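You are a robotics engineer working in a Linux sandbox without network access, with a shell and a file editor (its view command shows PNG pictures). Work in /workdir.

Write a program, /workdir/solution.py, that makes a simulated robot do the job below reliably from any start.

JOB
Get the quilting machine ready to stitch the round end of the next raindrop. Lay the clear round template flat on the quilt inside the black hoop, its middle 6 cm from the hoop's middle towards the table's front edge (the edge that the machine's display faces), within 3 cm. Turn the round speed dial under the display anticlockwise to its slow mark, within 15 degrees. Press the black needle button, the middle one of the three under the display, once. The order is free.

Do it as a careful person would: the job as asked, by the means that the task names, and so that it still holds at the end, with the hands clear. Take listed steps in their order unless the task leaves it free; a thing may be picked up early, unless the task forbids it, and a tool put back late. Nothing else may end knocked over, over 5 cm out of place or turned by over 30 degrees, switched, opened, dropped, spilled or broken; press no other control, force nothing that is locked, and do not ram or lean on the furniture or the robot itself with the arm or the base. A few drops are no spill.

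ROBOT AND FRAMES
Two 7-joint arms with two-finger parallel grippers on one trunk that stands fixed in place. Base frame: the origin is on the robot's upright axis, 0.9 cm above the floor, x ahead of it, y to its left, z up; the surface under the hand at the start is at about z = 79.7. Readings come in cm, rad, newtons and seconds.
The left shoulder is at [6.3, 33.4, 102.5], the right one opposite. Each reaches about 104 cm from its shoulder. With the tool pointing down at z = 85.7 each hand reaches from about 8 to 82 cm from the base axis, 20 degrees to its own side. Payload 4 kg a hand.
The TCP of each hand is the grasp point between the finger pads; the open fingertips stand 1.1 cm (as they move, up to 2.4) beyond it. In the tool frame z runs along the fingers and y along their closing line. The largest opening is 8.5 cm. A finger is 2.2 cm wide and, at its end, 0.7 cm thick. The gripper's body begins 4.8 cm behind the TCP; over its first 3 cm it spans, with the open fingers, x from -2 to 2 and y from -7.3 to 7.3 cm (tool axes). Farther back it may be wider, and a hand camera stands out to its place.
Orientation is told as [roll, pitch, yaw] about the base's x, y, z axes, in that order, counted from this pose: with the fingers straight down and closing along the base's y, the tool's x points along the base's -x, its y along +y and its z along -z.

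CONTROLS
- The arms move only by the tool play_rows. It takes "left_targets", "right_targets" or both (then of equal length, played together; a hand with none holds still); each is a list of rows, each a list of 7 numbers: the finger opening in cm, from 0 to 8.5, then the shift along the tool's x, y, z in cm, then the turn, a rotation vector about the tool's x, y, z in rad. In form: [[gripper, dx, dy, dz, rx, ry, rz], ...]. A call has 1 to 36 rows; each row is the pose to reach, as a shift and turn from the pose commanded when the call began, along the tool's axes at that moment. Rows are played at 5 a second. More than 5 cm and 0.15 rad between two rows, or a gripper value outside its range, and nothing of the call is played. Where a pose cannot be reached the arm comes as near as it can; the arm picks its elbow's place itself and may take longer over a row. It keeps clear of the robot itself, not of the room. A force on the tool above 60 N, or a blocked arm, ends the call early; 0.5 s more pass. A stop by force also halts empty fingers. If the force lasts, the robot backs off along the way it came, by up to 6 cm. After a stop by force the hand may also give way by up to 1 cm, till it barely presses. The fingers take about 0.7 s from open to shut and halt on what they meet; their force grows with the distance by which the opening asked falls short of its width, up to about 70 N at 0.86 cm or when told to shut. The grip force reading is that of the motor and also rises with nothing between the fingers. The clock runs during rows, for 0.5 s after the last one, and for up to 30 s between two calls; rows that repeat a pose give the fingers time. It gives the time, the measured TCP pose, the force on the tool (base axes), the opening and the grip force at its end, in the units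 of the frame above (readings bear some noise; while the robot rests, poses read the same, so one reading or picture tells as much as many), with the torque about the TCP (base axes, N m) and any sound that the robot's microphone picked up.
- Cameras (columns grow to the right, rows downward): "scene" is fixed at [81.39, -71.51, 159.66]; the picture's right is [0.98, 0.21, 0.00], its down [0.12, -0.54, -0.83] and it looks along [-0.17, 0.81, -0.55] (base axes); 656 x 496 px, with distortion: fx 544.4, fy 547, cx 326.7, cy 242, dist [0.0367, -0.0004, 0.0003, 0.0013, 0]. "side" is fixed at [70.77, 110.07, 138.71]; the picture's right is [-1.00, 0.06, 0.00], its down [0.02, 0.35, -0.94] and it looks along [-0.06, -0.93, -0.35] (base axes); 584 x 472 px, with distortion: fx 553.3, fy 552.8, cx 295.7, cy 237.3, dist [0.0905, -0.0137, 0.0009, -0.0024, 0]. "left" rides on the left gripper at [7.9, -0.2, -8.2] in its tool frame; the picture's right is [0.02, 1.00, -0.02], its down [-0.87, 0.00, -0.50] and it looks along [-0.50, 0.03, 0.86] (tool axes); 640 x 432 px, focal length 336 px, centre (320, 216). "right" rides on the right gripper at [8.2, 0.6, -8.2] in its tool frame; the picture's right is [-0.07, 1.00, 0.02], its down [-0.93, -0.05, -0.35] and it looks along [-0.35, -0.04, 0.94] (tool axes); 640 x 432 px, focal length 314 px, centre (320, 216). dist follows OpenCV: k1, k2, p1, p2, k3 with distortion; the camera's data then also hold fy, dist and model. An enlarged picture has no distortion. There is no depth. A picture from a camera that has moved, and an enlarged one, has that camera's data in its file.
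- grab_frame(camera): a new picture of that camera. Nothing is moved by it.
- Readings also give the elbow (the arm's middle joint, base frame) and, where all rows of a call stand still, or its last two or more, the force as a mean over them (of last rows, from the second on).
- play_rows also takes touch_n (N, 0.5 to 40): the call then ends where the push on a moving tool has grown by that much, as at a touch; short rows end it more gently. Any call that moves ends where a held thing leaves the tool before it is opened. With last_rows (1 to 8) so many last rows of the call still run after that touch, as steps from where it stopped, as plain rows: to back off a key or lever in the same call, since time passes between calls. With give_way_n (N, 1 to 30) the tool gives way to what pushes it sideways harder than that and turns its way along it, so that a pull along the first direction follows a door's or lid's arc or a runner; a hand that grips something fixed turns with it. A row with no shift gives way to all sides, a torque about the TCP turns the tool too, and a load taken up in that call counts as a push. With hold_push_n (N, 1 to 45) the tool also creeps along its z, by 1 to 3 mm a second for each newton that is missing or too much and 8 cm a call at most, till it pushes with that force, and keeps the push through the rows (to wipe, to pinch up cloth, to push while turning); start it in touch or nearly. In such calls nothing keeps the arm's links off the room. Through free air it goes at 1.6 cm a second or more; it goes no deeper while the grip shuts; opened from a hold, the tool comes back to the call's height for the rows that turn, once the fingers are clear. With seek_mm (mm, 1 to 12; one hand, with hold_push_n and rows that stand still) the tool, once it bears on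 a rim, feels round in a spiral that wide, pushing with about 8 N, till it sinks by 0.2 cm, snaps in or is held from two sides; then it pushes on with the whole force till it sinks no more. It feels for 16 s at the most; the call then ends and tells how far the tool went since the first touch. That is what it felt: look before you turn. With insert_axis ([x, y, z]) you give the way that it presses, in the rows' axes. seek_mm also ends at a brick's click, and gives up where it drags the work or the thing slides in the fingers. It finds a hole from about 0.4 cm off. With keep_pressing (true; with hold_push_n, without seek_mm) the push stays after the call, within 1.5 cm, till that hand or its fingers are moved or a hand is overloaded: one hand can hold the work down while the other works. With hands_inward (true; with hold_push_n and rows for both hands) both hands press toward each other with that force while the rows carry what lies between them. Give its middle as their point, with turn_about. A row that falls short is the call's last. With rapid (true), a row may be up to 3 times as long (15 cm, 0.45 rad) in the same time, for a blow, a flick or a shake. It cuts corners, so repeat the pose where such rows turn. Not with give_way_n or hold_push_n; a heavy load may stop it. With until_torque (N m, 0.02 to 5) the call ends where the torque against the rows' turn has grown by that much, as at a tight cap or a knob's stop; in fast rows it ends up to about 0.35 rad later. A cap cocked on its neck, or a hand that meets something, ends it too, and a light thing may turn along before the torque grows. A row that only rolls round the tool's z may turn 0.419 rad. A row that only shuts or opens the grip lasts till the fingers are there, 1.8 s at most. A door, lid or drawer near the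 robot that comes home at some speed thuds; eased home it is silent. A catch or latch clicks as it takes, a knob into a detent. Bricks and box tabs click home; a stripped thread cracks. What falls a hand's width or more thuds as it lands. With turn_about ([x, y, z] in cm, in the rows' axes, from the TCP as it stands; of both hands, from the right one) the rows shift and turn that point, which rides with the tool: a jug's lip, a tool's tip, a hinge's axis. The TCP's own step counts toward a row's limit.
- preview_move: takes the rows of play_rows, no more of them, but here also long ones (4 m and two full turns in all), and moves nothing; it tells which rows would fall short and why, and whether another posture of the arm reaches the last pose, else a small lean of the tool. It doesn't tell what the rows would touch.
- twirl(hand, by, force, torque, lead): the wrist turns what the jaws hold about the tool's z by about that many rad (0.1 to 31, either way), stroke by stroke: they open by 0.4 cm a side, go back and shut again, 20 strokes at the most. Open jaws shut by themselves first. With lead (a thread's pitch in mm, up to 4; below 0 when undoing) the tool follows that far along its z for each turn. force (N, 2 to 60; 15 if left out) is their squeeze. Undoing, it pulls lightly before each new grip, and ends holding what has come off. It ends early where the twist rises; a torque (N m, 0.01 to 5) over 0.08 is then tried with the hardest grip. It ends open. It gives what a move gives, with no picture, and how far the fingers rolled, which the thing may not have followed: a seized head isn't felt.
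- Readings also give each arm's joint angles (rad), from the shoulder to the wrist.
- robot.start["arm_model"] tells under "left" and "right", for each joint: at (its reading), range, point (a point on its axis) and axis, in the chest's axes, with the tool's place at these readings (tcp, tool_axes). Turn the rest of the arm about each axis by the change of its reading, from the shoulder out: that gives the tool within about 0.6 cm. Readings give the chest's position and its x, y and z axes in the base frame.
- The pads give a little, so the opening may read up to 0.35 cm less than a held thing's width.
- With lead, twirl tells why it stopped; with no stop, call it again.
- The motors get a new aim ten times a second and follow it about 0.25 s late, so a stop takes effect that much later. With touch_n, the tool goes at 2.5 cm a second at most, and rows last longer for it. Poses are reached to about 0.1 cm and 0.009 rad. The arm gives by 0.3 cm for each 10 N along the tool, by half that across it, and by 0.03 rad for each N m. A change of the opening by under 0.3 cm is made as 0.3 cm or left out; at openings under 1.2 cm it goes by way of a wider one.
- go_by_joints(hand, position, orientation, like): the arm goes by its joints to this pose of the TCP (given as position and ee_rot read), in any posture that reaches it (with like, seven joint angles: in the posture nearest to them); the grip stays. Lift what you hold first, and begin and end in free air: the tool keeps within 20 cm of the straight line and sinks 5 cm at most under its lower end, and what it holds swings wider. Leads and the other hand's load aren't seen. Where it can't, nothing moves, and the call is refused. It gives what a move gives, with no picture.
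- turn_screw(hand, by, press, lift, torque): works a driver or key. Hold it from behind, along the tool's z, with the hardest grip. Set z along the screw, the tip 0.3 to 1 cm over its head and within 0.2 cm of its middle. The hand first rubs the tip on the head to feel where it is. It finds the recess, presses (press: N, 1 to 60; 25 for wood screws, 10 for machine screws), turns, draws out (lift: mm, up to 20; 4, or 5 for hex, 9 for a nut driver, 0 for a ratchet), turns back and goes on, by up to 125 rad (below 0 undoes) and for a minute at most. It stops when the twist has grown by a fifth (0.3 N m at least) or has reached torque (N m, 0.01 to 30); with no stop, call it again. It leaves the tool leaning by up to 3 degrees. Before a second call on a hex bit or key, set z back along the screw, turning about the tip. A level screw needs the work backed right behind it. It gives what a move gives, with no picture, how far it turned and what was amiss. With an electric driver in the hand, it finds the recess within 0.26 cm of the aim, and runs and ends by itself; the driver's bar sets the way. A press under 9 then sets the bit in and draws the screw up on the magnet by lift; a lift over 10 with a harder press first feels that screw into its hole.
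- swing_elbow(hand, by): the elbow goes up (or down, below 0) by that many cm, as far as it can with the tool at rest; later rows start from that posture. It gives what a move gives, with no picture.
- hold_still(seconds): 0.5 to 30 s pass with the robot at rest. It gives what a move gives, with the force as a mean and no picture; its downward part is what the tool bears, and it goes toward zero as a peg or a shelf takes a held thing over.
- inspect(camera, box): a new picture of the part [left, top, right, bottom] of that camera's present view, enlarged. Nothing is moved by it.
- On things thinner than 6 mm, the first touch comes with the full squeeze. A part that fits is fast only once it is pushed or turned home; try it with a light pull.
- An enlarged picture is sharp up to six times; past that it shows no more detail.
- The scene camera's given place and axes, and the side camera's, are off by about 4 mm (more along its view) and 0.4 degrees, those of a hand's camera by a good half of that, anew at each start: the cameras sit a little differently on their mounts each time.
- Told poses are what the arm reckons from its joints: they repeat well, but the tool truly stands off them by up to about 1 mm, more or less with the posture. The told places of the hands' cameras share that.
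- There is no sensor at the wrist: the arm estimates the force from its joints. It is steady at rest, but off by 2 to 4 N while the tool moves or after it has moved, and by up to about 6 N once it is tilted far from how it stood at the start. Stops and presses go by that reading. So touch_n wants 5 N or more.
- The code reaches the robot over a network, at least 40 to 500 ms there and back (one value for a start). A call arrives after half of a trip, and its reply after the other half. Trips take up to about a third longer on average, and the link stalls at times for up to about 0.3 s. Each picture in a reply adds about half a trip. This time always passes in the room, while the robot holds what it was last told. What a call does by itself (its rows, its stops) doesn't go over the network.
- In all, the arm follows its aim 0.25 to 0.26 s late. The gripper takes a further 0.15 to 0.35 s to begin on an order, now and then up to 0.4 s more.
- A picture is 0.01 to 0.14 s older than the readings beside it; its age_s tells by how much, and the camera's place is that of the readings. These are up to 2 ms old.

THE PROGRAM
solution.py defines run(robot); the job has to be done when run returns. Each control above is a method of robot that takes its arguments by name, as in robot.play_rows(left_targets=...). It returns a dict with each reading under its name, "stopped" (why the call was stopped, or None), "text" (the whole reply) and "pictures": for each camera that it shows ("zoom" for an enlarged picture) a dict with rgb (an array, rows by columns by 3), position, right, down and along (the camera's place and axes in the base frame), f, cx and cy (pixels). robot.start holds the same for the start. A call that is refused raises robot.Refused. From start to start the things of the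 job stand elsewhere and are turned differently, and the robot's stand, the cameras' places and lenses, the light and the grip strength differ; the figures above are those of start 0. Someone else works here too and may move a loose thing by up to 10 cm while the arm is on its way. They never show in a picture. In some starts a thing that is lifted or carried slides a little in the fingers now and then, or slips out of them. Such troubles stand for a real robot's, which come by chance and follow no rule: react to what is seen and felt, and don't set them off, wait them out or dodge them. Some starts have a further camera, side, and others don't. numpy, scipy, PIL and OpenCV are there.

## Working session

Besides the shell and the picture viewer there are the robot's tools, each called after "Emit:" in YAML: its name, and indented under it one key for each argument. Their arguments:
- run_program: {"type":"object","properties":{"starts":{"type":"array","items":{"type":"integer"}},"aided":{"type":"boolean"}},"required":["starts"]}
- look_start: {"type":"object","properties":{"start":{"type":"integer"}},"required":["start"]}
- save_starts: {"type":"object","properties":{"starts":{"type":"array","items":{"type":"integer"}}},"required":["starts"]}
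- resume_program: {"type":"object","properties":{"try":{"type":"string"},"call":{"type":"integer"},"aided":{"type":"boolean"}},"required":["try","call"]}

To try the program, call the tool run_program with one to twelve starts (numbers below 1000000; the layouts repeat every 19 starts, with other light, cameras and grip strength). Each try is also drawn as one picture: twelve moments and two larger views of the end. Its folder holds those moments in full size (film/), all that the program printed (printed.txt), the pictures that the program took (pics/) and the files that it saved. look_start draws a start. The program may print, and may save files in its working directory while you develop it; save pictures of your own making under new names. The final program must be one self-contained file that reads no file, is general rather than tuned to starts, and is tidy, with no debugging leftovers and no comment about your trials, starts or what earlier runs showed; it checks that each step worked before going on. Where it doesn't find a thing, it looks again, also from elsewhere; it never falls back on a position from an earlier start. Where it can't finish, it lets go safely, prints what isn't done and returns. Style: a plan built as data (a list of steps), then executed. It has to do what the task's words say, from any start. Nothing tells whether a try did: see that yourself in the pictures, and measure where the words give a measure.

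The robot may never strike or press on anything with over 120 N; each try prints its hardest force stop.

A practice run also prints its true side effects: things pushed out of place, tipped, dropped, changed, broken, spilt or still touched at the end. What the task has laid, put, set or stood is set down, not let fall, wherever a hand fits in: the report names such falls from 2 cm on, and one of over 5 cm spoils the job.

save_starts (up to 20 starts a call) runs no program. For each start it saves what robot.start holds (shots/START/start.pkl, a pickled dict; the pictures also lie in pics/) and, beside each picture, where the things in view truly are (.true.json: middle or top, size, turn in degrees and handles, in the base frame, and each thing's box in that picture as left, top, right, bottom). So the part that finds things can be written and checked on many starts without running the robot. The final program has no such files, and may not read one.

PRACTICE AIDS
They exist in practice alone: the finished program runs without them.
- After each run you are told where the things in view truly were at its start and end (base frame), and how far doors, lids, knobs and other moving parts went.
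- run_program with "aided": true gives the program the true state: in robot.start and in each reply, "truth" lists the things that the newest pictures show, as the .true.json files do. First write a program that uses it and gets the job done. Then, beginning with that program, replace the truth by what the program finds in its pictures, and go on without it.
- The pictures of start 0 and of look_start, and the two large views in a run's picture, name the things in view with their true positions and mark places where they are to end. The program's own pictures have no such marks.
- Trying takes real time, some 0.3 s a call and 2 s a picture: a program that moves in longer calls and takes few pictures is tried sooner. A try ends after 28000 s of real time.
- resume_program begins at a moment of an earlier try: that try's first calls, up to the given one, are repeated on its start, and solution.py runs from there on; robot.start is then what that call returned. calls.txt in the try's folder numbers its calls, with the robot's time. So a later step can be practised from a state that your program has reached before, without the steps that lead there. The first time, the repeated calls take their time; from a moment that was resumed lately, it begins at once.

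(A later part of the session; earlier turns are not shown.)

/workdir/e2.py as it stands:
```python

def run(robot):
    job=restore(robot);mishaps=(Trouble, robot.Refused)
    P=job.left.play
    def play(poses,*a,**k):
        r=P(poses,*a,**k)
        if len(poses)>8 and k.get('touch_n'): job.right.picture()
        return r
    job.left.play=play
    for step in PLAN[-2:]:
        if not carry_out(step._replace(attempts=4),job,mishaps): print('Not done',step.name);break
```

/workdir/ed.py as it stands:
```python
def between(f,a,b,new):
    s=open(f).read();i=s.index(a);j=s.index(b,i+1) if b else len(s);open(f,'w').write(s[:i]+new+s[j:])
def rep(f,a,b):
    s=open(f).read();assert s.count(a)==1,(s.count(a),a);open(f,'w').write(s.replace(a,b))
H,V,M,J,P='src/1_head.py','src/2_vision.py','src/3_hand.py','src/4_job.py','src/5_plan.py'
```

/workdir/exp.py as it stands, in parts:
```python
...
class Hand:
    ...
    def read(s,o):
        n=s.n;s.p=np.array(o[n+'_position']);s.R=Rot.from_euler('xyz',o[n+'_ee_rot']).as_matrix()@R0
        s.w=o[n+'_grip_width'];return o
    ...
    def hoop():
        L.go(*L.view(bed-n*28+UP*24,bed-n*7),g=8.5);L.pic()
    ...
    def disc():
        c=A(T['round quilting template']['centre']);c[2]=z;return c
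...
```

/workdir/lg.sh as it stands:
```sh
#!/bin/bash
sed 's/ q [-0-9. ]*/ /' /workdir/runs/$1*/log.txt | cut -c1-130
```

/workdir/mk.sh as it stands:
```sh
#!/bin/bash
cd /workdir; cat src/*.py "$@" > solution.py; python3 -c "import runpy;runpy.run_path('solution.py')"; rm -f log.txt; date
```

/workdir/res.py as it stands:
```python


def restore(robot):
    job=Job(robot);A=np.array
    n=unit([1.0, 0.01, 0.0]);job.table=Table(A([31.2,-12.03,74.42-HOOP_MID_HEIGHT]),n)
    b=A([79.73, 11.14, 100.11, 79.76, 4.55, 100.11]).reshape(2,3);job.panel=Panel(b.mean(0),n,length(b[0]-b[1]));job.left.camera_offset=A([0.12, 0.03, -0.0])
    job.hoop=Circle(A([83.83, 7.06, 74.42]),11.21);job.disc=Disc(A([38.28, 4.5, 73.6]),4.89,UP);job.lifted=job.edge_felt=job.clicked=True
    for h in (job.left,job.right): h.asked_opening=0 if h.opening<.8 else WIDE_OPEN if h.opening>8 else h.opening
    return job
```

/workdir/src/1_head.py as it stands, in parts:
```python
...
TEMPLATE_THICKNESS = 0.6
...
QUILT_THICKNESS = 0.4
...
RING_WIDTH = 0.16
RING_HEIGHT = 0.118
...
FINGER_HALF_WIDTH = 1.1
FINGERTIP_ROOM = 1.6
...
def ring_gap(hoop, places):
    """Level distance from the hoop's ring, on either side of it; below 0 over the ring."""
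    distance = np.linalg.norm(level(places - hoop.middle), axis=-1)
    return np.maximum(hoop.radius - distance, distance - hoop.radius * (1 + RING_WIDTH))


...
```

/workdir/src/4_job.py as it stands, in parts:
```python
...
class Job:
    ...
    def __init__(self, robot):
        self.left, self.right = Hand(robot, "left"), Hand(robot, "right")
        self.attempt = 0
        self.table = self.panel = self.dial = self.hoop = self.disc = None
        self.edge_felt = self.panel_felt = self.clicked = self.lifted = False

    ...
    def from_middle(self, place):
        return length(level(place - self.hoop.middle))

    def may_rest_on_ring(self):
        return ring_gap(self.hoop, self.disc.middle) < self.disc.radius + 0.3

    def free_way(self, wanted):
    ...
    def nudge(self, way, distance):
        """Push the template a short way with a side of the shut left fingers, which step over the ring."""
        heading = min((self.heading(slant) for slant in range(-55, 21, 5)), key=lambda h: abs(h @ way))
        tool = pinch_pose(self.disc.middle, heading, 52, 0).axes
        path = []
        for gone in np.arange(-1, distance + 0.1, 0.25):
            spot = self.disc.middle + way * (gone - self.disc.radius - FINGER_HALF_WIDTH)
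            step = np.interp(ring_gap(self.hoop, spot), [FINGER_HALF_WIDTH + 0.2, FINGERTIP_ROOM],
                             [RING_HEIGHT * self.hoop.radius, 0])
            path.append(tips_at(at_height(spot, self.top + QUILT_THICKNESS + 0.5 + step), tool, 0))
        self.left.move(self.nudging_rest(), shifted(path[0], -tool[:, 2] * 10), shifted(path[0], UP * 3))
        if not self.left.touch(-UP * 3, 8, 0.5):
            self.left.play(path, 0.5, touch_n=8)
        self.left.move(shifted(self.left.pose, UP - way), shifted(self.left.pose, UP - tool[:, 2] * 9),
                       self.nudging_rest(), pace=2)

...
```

```bash
cd /workdir && cat > /tmp/e.py <<'E'
from ed import *
rep(J,''' = self.lifted = False''',''' = self.lifted = self.ring_swept = False''')
rep(J,'''        return ring_gap(self.hoop, self.disc.middle) < self.disc.radius + 0.3
''','''        """It is seen raised, or so close to the ring that only a finger along the ring's top can tell."""
        raised = self.disc.middle[2] > self.top + QUILT_THICKNESS + TEMPLATE_THICKNESS
        close = ring_gap(self.hoop, self.disc.middle) < self.disc.radius + 0.3
        return raised or (close and not self.ring_swept)
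''')
rep(J,'''            spot = self.disc.middle + way * (gone - self.disc.radius - FINGER_HALF_WIDTH)
            step = np.interp(ring_gap(self.hoop, spot), [FINGER_HALF_WIDTH + 0.2, FINGERTIP_ROOM],
                             [RING_HEIGHT * self.hoop.radius, 0])
''','''            middle = self.disc.middle + way * gone
            spot = middle - way * (self.disc.radius + FINGER_HALF_WIDTH)
            tipped_onto_ring = self.hoop.radius * (1 + RING_WIDTH) + 0.5 - self.from_middle(middle)
            not_past_ring = 3 * (self.from_middle(spot) + FINGERTIP_ROOM - self.hoop.radius)
            step = RING_HEIGHT * self.hoop.radius * np.clip(min(tipped_onto_ring, not_past_ring), 0, 1)
''')
rep(J,'''            self.left.play(path, 0.5, touch_n=8)
''','''            self.left.play(path, 0.5, touch_n=8)
        self.ring_swept = self.may_rest_on_ring() and self.from_middle(self.left.tips) < self.hoop.radius
''')
E
python3 -c "exec(open('/tmp/e.py').read())"; ./mk.sh res.py e2.py devlog.py
```

```text
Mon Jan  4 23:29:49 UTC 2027
```

Emit:
resume_program:
  try: "014_start63"
  call: 78
  aided: true

```text
start 63: the program ran to its end; ended at 221 s after 29 calls; force stops 0; side effects: template round doesn't lie flat; picture: runs/021_start63/film.png
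truly, at the start (base frame, cm): round quilting template middle [38.4, 4.6, 73.5], turned -178.0 degrees; machine bed top [86.1, 7.9, 73.2], turned -90.0 degrees; speed dial middle [79.2, 7.9, 94.8], turned to 70.0 degrees (shut 0.0, open 140.0); needle up and down button middle [79.8, 7.9, 100.1], slid to -0.0 (shut 0.0, open 0.2); start and stop button middle [79.8, 11.1, 100.1], slid to -0.0 (shut 0.0, open 0.2); machine lamp button middle [79.9, 4.6, 100.1], slid to -0.0 (shut 0.0, open 0.2)
truly, at the end (base frame, cm): round quilting template middle [71.0, 3.8, 75.1], turned 164.0 degrees; machine bed top [86.1, 7.9, 73.2], turned -90.0 degrees; speed dial middle [79.2, 7.9, 94.8], turned to 0.9 degrees (shut 0.0, open 140.0); needle up and down button middle [79.8, 7.9, 100.1], slid to -0.0 (shut 0.0, open 0.2); start and stop button middle [79.8, 11.1, 100.1], slid to -0.0 (shut 0.0, open 0.2); machine lamp button middle [79.9, 4.6, 100.1], slid to -0.0 (shut 0.0, open 0.2); needle bar middle [86.2, 7.9, 80.6], slid to 3.07 (shut 0.0, open 3.1); quilting foot middle [86.0, 9.0, 77.4], slid to -0.0 (shut 0.0, open 0.9); quilting hoop middle [84.3, 7.4, 75.3], turned -90.0 degrees; machine power switch middle [88.0, 11.4, 98.8], turned to 7.0 degrees (shut -7.0, open 7.0); thread tension dial middle [87.5, 4.2, 95.9], turned to 70.0 degrees (shut 0.0, open 140.0); foot lifter lever middle [91.7, 11.8, 93.0], turned to -0.0 degrees (shut 0.0, open 50.0); patchwork quilt middle [94.4, 6.3, 74.2], its own corners [[60.1, 47.1, 73.8], [60.7, -33.3, 73.4], [128.3, -34.5, 73.7], [134.9, 45.6, 73.7]], 87% lying open; handwheel middle [97.2, 3.4, 99.5], turned to 179.2 degrees (shut 0.0, open 360.0); practice quilt square middle [70.1, -52.0, 73.5], its own corners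 [[58.7, -42.1, 73.6], [60.1, -63.2, 73.6], [81.3, -61.8, 73.6], [79.8, -40.7, 73.6]], 100% lying open; purple clip jaw middle [74.0, 58.4, 74.3], turned to -0.0 degrees (shut 0.0, open 29.0)
truly, parts that move: speed dial turns from 0 (shut) to 140 (open) degrees: 70 at the start, 0.9 to 70 on the way, 0.9 at the end; needle up and down button slides from 0 (shut) to 2 (open) mm: -0 at the start, -0 to -0 on the way, -0 at the end; start and stop button slides from 0 (shut) to 2 (open) mm: -0 at the start, -0 to -0 on the way, -0 at the end; machine lamp button slides from 0 (shut) to 2 (open) mm: -0 at the start, -0 to -0 on the way, -0 at the end; machine power switch turns from -7 (shut) to 7 (open) degrees: 7 at the start, 7 to 7 on the way, 7 at the end; foot lifter lever turns from 0 (shut) to 50 (open) degrees: -0 at the start, -0 to -0 on the way, -0 at the end; purple clip jaw turns from 0 (shut) to 29 (open) degrees: -0 at the start, -0 to -0 on the way, -0 at the end; thread tension dial turns from 0 (shut) to 140 (open) degrees: 70 at the start, 70 to 70 on the way, 70 at the end
Not done get the template flat on its place
```

Emit:
resume_program:
  try: "015_start63"
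  call: 78
  aided: true

```text
start 63: the program ran to its end; ended at 176 s after 11 calls; force stops 0; side effects: none; picture: runs/022_start63/film.png
truly, at the start (base frame, cm): round quilting template middle [38.4, 4.6, 73.5], turned -178.0 degrees; machine bed top [86.1, 7.9, 73.2], turned -90.0 degrees; speed dial middle [79.2, 7.9, 94.8], turned to 70.0 degrees (shut 0.0, open 140.0); needle up and down button middle [79.8, 7.9, 100.1], slid to -0.0 (shut 0.0, open 0.2); start and stop button middle [79.8, 11.1, 100.1], slid to -0.0 (shut 0.0, open 0.2); machine lamp button middle [79.9, 4.6, 100.1], slid to -0.0 (shut 0.0, open 0.2)
truly, at the end (base frame, cm): round quilting template middle [78.3, 6.0, 73.9], turned 173.0 degrees; machine bed top [86.1, 7.9, 73.2], turned -90.0 degrees; speed dial middle [79.2, 7.9, 94.8], turned to 0.9 degrees (shut 0.0, open 140.0); needle up and down button middle [79.8, 7.9, 100.1], slid to -0.0 (shut 0.0, open 0.2); start and stop button middle [79.8, 11.1, 100.1], slid to -0.0 (shut 0.0, open 0.2); machine lamp button middle [79.9, 4.6, 100.1], slid to -0.0 (shut 0.0, open 0.2); needle bar middle [86.2, 7.9, 80.6], slid to 3.07 (shut 0.0, open 3.1); quilting foot middle [86.0, 9.0, 77.4], slid to -0.0 (shut 0.0, open 0.9); quilting hoop middle [84.3, 7.3, 75.3], turned -90.0 degrees; machine power switch middle [88.0, 11.4, 98.8], turned to 7.0 degrees (shut -7.0, open 7.0); thread tension dial middle [87.5, 4.2, 95.9], turned to 70.0 degrees (shut 0.0, open 140.0); foot lifter lever middle [91.7, 11.8, 93.0], turned to -0.0 degrees (shut 0.0, open 50.0); patchwork quilt middle [94.5, 6.4, 74.3], its own corners [[60.8, 47.1, 73.6], [60.6, -33.2, 73.4], [128.3, -34.5, 73.7], [134.9, 45.6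, 73.7]], 86% lying open; handwheel middle [97.2, 3.4, 99.5], turned to 179.2 degrees (shut 0.0, open 360.0); practice quilt square middle [70.1, -52.0, 73.5], its own corners [[58.7, -42.1, 73.6], [60.1, -63.2, 73.6], [81.3, -61.8, 73.6], [79.8, -40.7, 73.6]], 100% lying open; purple clip jaw middle [74.0, 58.4, 74.3], turned to -0.0 degrees (shut 0.0, open 29.0)
truly, parts that move: speed dial turns from 0 (shut) to 140 (open) degrees: 70 at the start, 0.9 to 70 on the way, 0.9 at the end; needle up and down button slides from 0 (shut) to 2 (open) mm: -0 at the start, -0 to -0 on the way, -0 at the end; start and stop button slides from 0 (shut) to 2 (open) mm: -0 at the start, -0 to -0 on the way, -0 at the end; machine lamp button slides from 0 (shut) to 2 (open) mm: -0 at the start, -0 to -0 on the way, -0 at the end; machine power switch turns from -7 (shut) to 7 (open) degrees: 7 at the start, 7 to 7 on the way, 7 at the end; foot lifter lever turns from 0 (shut) to 50 (open) degrees: -0 at the start, -0 to -0 on the way, -0 at the end; purple clip jaw turns from 0 (shut) to 29 (open) degrees: -0 at the start, -0 to -0 on the way, -0 at the end; thread tension dial turns from 0 (shut) to 140 (open) degrees: 70 at the start, 70 to 70 on the way, 70 at the end
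```

Emit:
resume_program:
  try: "013_start63"
  call: 81
  aided: true

```text
start 63: the program ran to its end; ended at 296 s after 69 calls; force stops 0; side effects: none; picture: runs/023_start63/film.png
truly, at the start (base frame, cm): round quilting template middle [38.4, 4.6, 73.5], turned -178.0 degrees; machine bed top [86.1, 7.9, 73.2], turned -90.0 degrees; speed dial middle [79.2, 7.9, 94.8], turned to 70.0 degrees (shut 0.0, open 140.0); needle up and down button middle [79.8, 7.9, 100.1], slid to -0.0 (shut 0.0, open 0.2); start and stop button middle [79.8, 11.1, 100.1], slid to -0.0 (shut 0.0, open 0.2); machine lamp button middle [79.9, 4.6, 100.1], slid to -0.0 (shut 0.0, open 0.2)
truly, at the end (base frame, cm): round quilting template middle [79.1, 6.4, 73.9], turned 161.0 degrees; machine bed top [86.1, 7.9, 73.2], turned -90.0 degrees; speed dial middle [79.2, 7.9, 94.8], turned to 0.9 degrees (shut 0.0, open 140.0); needle up and down button middle [79.8, 7.9, 100.1], slid to -0.0 (shut 0.0, open 0.2); needle bar middle [86.2, 7.9, 80.6], slid to 3.07 (shut 0.0, open 3.1); start and stop button middle [79.8, 11.1, 100.1], slid to -0.0 (shut 0.0, open 0.2); quilting foot middle [86.0, 9.0, 77.4], slid to -0.0 (shut 0.0, open 0.9); quilting hoop middle [84.0, 7.5, 75.3], turned -90.0 degrees; machine lamp button middle [79.9, 4.6, 100.1], slid to -0.0 (shut 0.0, open 0.2); machine power switch middle [88.0, 11.4, 98.8], turned to 7.0 degrees (shut -7.0, open 7.0); foot lifter lever middle [91.7, 11.8, 93.0], turned to -0.0 degrees (shut 0.0, open 50.0); thread tension dial middle [87.5, 4.2, 95.9], turned to 70.0 degrees (shut 0.0, open 140.0); patchwork quilt middle [94.2, 6.4, 74.2], its own corners [[60.4, 47.4, 73.7], [60.6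, -33.4, 73.4], [128.3, -34.5, 73.7], [134.9, 45.6, 73.7]], 87% lying open; handwheel middle [97.2, 3.4, 99.5], turned to 179.2 degrees (shut 0.0, open 360.0); practice quilt square middle [70.1, -52.0, 73.5], its own corners [[58.7, -42.1, 73.6], [60.1, -63.2, 73.6], [81.3, -61.8, 73.6], [79.8, -40.7, 73.6]], 100% lying open; purple clip jaw middle [74.0, 58.4, 74.3], turned to -0.0 degrees (shut 0.0, open 29.0)
truly, parts that move: speed dial turns from 0 (shut) to 140 (open) degrees: 70 at the start, 0.9 to 70 on the way, 0.9 at the end; needle up and down button slides from 0 (shut) to 2 (open) mm: -0 at the start, -0 to -0 on the way, -0 at the end; start and stop button slides from 0 (shut) to 2 (open) mm: -0 at the start, -0 to -0 on the way, -0 at the end; machine lamp button slides from 0 (shut) to 2 (open) mm: -0 at the start, -0 to -0 on the way, -0 at the end; thread tension dial turns from 0 (shut) to 140 (open) degrees: 70 at the start, 70 to 70 on the way, 70 at the end; needle bar slides from 0 (shut) to 31 (open) mm: 30.7 at the start, 30.7 to 30.7 on the way, 30.7 at the end; machine power switch turns from -7 (shut) to 7 (open) degrees: 7 at the start, 7 to 7 on the way, 7 at the end; quilting foot slides from 0 (shut) to 9 (open) mm: -0 at the start, -0 to -0 on the way, -0 at the end
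```

```bash
cd /workdir && for r in 021 022; do ./lg.sh $r | grep -v see_hoop; echo; done; ./lg.sh 023 | grep -E 'pic|see_disc|stopped|REF'
```

```text
#1 pic left [70.6, 3.8, 75.0] 13
#2 pic right [70.6, 3.8, 75.0] 13
#3 pl r 162.2 p 63.5 -16.6 96.7 f -2 -0 -1 w 8.53 
#4 pic right [70.6, 3.8, 75.0] 13
    > see_disc_by_hoop ([70.4, 3.93, 75.01] 4.89 [-0.21, -0.05, 0.98])
#5 pic right [70.6, 3.8, 75.0] 13
    > see_disc_by_hoop ([70.66, 3.67, 75.04] 4.89 [-0.21, -0.06, 0.98])
#6 pl l 167.4 p 63.1 2.7 79.2 f 1 -1 1 w 0.0 
#7 pl l 169.2 p 63.1 2.7 76.1 f -1 -1 2 w 0.0 
#8 pl l 174.9 p 68.8 4.5 77.4 f -0 -1 2 w 0.0 
#9 pic right [70.9, 3.8, 75.0] 12
#10 pl l 178.2 p 63.9 18.1 87.4 f 0 -2 0 w 0.0 
#11 pic right [70.9, 3.8, 75.1] 12
    > see_disc_by_hoop ([70.91, 3.92, 75.1] 4.89 [-0.22, -0.06, 0.97])
#12 pl l 181.7 p 63.4 3.2 78.9 f -1 -0 1 w 0.0 
#13 pl l 184.0 p 63.5 3.2 76.0 f -1 -1 2 w 0.0 
#14 pl l 189.6 p 69.0 4.9 77.4 f -1 -0 0 w 0.0 
#15 pic right [70.9, 3.8, 75.0] 13
#16 pl l 192.9 p 64.0 18.0 87.3 f -0 -0 1 w 0.0 
#17 pic right [70.9, 3.8, 75.1] 13
    > see_disc_by_hoop ([70.91, 3.92, 75.1] 4.89 [-0.22, -0.06, 0.97])
#18 pl l 196.2 p 63.4 3.1 79.0 f 1 -1 1 w 0.0 
#19 pl l 198.0 p 63.4 3.2 76.0 f -1 -1 1 w 0.0 
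#20 pl l 203.7 p 69.1 4.8 77.4 f -1 -2 0 w 0.0 
#21 pic right [71.0, 3.8, 75.0] 14
#22 pl l 207.0 p 63.9 18.1 87.2 f -0 -1 1 w 0.0 
#23 pic right [71.0, 3.8, 75.1] 12
    > see_disc_by_hoop ([70.89, 3.91, 75.1] 4.89 [-0.22, -0.06, 0.97])
#24 pl l 210.3 p 63.3 3.1 79.0 f -0 -1 2 w 0.0 
#25 pl l 212.1 p 63.4 3.1 76.1 f -0 -1 2 w 0.0 
#26 pl l 217.8 p 69.1 4.8 77.4 f -2 -1 1 w 0.0 
#27 pic right [71.0, 3.8, 75.0] 14
#28 pl l 221.1 p 63.9 18.0 87.2 f 0 -1 1 w 0.0 
#29 pic right [71.0, 3.8, 75.1] 13
    > see_disc_by_hoop ([70.89, 3.91, 75.1] 4.89 [-0.22, -0.06, 0.97])

#1 pic left [77.6, 5.8, 74.6] 9
#2 pic right [77.6, 5.8, 74.6] 9
#3 pl r 162.6 p 63.5 -16.6 96.7 f -1 1 -1 w 8.53 
#4 pic right [77.6, 5.8, 74.6] 9
    > see_disc_by_hoop ([77.38, 5.66, 74.66] 4.89 [0.14, 0.03, 0.99])
#5 pic right [77.6, 5.8, 74.6] 9
    > see_disc_by_hoop ([77.63, 5.66, 74.64] 4.89 [0.13, 0.03, 0.99])
#6 pl l 167.4 p 70.2 4.6 80.4 f -0 -0 0 w 0.0 
#7 pl l 169.3 p 70.2 4.6 77.4 f -0 -1 1 w 0.0 
#8 pl l 172.3 p 72.8 5.5 77.4 f -1 -1 1 w 0.0 
#9 pic right [78.3, 6.0, 73.9] 0
#10 pl l 175.6 p 63.8 18.1 87.2 f 1 -1 2 w 0.0 
#11 pic right [78.3, 6.0, 73.9] 0
    > see_disc_by_hoop ([78.11, 5.66, 73.97] 4.89 [0.0, 0.0, 1.0])

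#1 pic left [67.3, 1.4, 74.0] 1
#2 pic right [67.3, 1.4, 74.0] 1
#4 pic right [67.3, 1.4, 74.0] 1
    > see_disc_by_hoop ([67.45, 1.7, 73.97] 4.89 [0.0, -0.0, 1.0])
#6 pic right [67.3, 1.4, 74.0] 1
    > see_disc None
#8 pic right [67.3, 1.4, 74.0] 1
    > see_disc ([67.51, 1.41, 73.57] 4.86 [0.0, 0.0, 1.0])
#13 pic right [66.9, -4.6, 74.0] 1
#18 pic right [66.9, -4.6, 74.0] 1
    > see_disc None
#20 pic right [66.9, -4.6, 74.0] 1
    > see_disc ([67.08, -4.68, 73.57] 4.79 [0.0, 0.0, 1.0])
#22 pic right [66.9, -4.6, 74.0] 1
    > see_disc ([66.59, -4.67, 73.57] 4.96 [0.0, 0.0, 1.0])
#24 pl r 213.7 p 72.0 -1.5 75.8 f 0 1 2 w 5.04 stopped in row 8 (right hand): touch; 
    > see_disc ([66.67, -4.64, 73.87] 4.89 [0.0, 0.0, 1.0])
#26 pic right [65.5, -5.4, 74.0] 2
#29 pic right [52.9, -12.6, 73.5] 0
#32 pic right [52.9, -12.6, 73.5] 0
    > see_disc ([52.83, -12.67, 73.87] 4.83 [0.0, 0.0, 1.0])
#34 pl r 229.2 p 58.5 -9.4 75.6 f -1 3 1 w 5.04 stopped in row 8 (right hand): touch; 
    > see_disc ([52.82, -12.67, 73.86] 4.83 [0.0, 0.0, 1.0])
#36 pic right [52.1, -13.1, 73.5] 0
#40 pic right [37.5, -22.1, 73.5] 0
#43 pic right [37.4, -22.1, 73.5] 0
    > see_disc ([37.35, -22.06, 73.86] 4.82 [0.0, 0.0, 1.0])
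#45 pl r 247.3 p 41.9 -26.7 75.3 f -1 -0 -1 w 5.04 stopped in row 8 (right hand): touch; 
    > see_disc ([37.29, -21.98, 73.57] 4.87 [0.0, 0.0, 1.0])
#47 pic right [36.5, -21.1, 73.5] 0
#49 pic right [32.9, -17.9, 73.5] 0
#52 pic right [32.9, -17.8, 73.5] 0
#60 pic right [38.5, -18.3, 77.3] 38
#62 pic right [77.9, 6.0, 80.4] 38
    > see_disc ([77.84, 5.91, 80.43] 4.79 [0.31, -0.53, 0.79])
#68 pic right [79.1, 6.4, 73.9] 0
    > see_disc_by_hoop ([79.11, 6.02, 73.97] 4.87 [0.0, 0.0, 1.0])
#69 pic right [79.1, 6.4, 73.9] 0
    > see_disc_by_hoop ([79.11, 6.27, 73.97] 4.87 [0.0, 0.0, 1.0])
```

```bash
cd /workdir && cat > /tmp/e.py <<'E'
from ed import *
rep(J,'''self.hoop.radius * (1 + RING_WIDTH) + 0.5 - self.from_middle(middle)''','''self.hoop.radius + 0.7 - self.from_middle(middle)''')
E
python3 -c "exec(open('/tmp/e.py').read())"; ./mk.sh res.py e2.py devlog.py
```

```text
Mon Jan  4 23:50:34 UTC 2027
```

Emit:
resume_program:
  try: "014_start63"
  call: 78
  aided: true

```text
start 63: the program ran to its end; ended at 204 s after 23 calls; force stops 0; side effects: none; picture: runs/024_start63/film.png
truly, at the start (base frame, cm): round quilting template middle [38.4, 4.6, 73.5], turned -178.0 degrees; machine bed top [86.1, 7.9, 73.2], turned -90.0 degrees; speed dial middle [79.2, 7.9, 94.8], turned to 70.0 degrees (shut 0.0, open 140.0); needle up and down button middle [79.8, 7.9, 100.1], slid to -0.0 (shut 0.0, open 0.2); start and stop button middle [79.8, 11.1, 100.1], slid to -0.0 (shut 0.0, open 0.2); machine lamp button middle [79.9, 4.6, 100.1], slid to -0.0 (shut 0.0, open 0.2)
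truly, at the end (base frame, cm): round quilting template middle [78.3, 5.7, 73.9], turned 155.0 degrees; machine bed top [86.1, 7.9, 73.2], turned -90.0 degrees; speed dial middle [79.2, 7.9, 94.8], turned to 0.9 degrees (shut 0.0, open 140.0); needle up and down button middle [79.8, 7.9, 100.1], slid to -0.0 (shut 0.0, open 0.2); start and stop button middle [79.8, 11.1, 100.1], slid to -0.0 (shut 0.0, open 0.2); machine lamp button middle [79.9, 4.6, 100.1], slid to -0.0 (shut 0.0, open 0.2); needle bar middle [86.2, 7.9, 80.6], slid to 3.07 (shut 0.0, open 3.1); quilting foot middle [86.0, 9.0, 77.4], slid to -0.0 (shut 0.0, open 0.9); quilting hoop middle [84.2, 7.3, 75.3], turned -90.0 degrees; machine power switch middle [88.0, 11.4, 98.8], turned to 7.0 degrees (shut -7.0, open 7.0); thread tension dial middle [87.5, 4.2, 95.9], turned to 70.0 degrees (shut 0.0, open 140.0); foot lifter lever middle [91.7, 11.8, 93.0], turned to -0.0 degrees (shut 0.0, open 50.0); patchwork quilt middle [94.4, 6.3, 74.2], its own corners [[60.1, 47.1, 73.8], [60.7, -33.2, 73.4], [128.3, -34.5, 73.7], [134.9, 45.6, 73.7]], 87% lying open; handwheel middle [97.2, 3.4, 99.5], turned to 179.2 degrees (shut 0.0, open 360.0); practice quilt square middle [70.1, -52.0, 73.5], its own corners [[58.7, -42.1, 73.6], [60.1, -63.2, 73.6], [81.3, -61.8, 73.6], [79.8, -40.7, 73.6]], 100% lying open; purple clip jaw middle [74.0, 58.4, 74.3], turned to -0.0 degrees (shut 0.0, open 29.0)
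truly, parts that move: speed dial turns from 0 (shut) to 140 (open) degrees: 70 at the start, 0.9 to 70 on the way, 0.9 at the end; needle up and down button slides from 0 (shut) to 2 (open) mm: -0 at the start, -0 to -0 on the way, -0 at the end; start and stop button slides from 0 (shut) to 2 (open) mm: -0 at the start, -0 to -0 on the way, -0 at the end; machine lamp button slides from 0 (shut) to 2 (open) mm: -0 at the start, -0 to -0 on the way, -0 at the end; machine power switch turns from -7 (shut) to 7 (open) degrees: 7 at the start, 7 to 7 on the way, 7 at the end; foot lifter lever turns from 0 (shut) to 50 (open) degrees: -0 at the start, -0 to -0 on the way, -0 at the end; purple clip jaw turns from 0 (shut) to 29 (open) degrees: -0 at the start, -0 to -0 on the way, -0 at the end; thread tension dial turns from 0 (shut) to 140 (open) degrees: 70 at the start, 70 to 70 on the way, 70 at the end
```

```bash
cd /workdir && ./lg.sh 024 | grep -v see_hoop; ./mk.sh devlog.py
```

```text
#1 pic left [70.6, 3.8, 75.0] 13
#2 pic right [70.6, 3.8, 75.0] 13
#3 pl r 162.2 p 63.6 -16.6 96.7 f -2 -0 -2 w 8.53 
#4 pic right [70.6, 3.8, 75.0] 13
    > see_disc_by_hoop ([70.4, 3.9, 75.01] 4.89 [-0.21, -0.05, 0.98])
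#5 pic right [70.6, 3.8, 75.0] 13
    > see_disc_by_hoop ([70.66, 3.91, 75.06] 4.89 [-0.22, -0.05, 0.98])
#6 pl l 167.2 p 63.0 3.1 79.1 f 1 -1 0 w 0.0 
#7 pl l 169.0 p 63.0 3.1 76.1 f -1 -2 1 w 0.0 
#8 pl l 174.7 p 68.9 4.8 77.4 f -0 -1 2 w 0.0 
#9 pic right [72.6, 4.0, 75.4] 12
#10 pl l 177.9 p 63.9 18.0 87.3 f -0 -1 0 w 0.0 
#11 pic right [72.6, 4.0, 75.2] 0
    > see_disc_by_hoop ([72.65, 3.92, 75.28] 4.89 [0.0, 0.0, 1.0])
#12 pl l 181.3 p 65.2 2.8 79.0 f -1 -2 2 w 0.0 
#13 pl l 183.2 p 65.3 2.9 76.0 f -1 -2 2 w 0.0 
#14 pl l 188.8 p 70.8 4.7 77.3 f -0 -1 0 w 0.0 
#15 pic right [77.3, 5.4, 74.7] 10
#16 pl l 192.1 p 63.9 18.0 87.4 f 0 -2 0 w 0.0 
#17 pic right [77.3, 5.4, 74.7] 10
    > see_disc_by_hoop ([77.38, 5.42, 74.67] 4.89 [0.14, 0.04, 0.99])
#18 pl l 195.2 p 69.9 4.1 80.4 f -0 -1 0 w 0.0 
#19 pl l 197.1 p 69.9 4.2 77.4 f -0 -2 2 w 0.0 
#20 pl l 200.4 p 72.8 5.1 77.4 f -0 -1 -1 w 0.0 
#21 pic right [78.3, 5.7, 73.9] 0
#22 pl l 203.8 p 63.8 18.0 87.3 f 0 -2 -0 w 0.0 
#23 pic right [78.3, 5.7, 73.9] 0
    > see_disc_by_hoop ([78.12, 5.66, 73.97] 4.89 [0.0, 0.0, 1.0])
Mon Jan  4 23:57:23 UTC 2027
```

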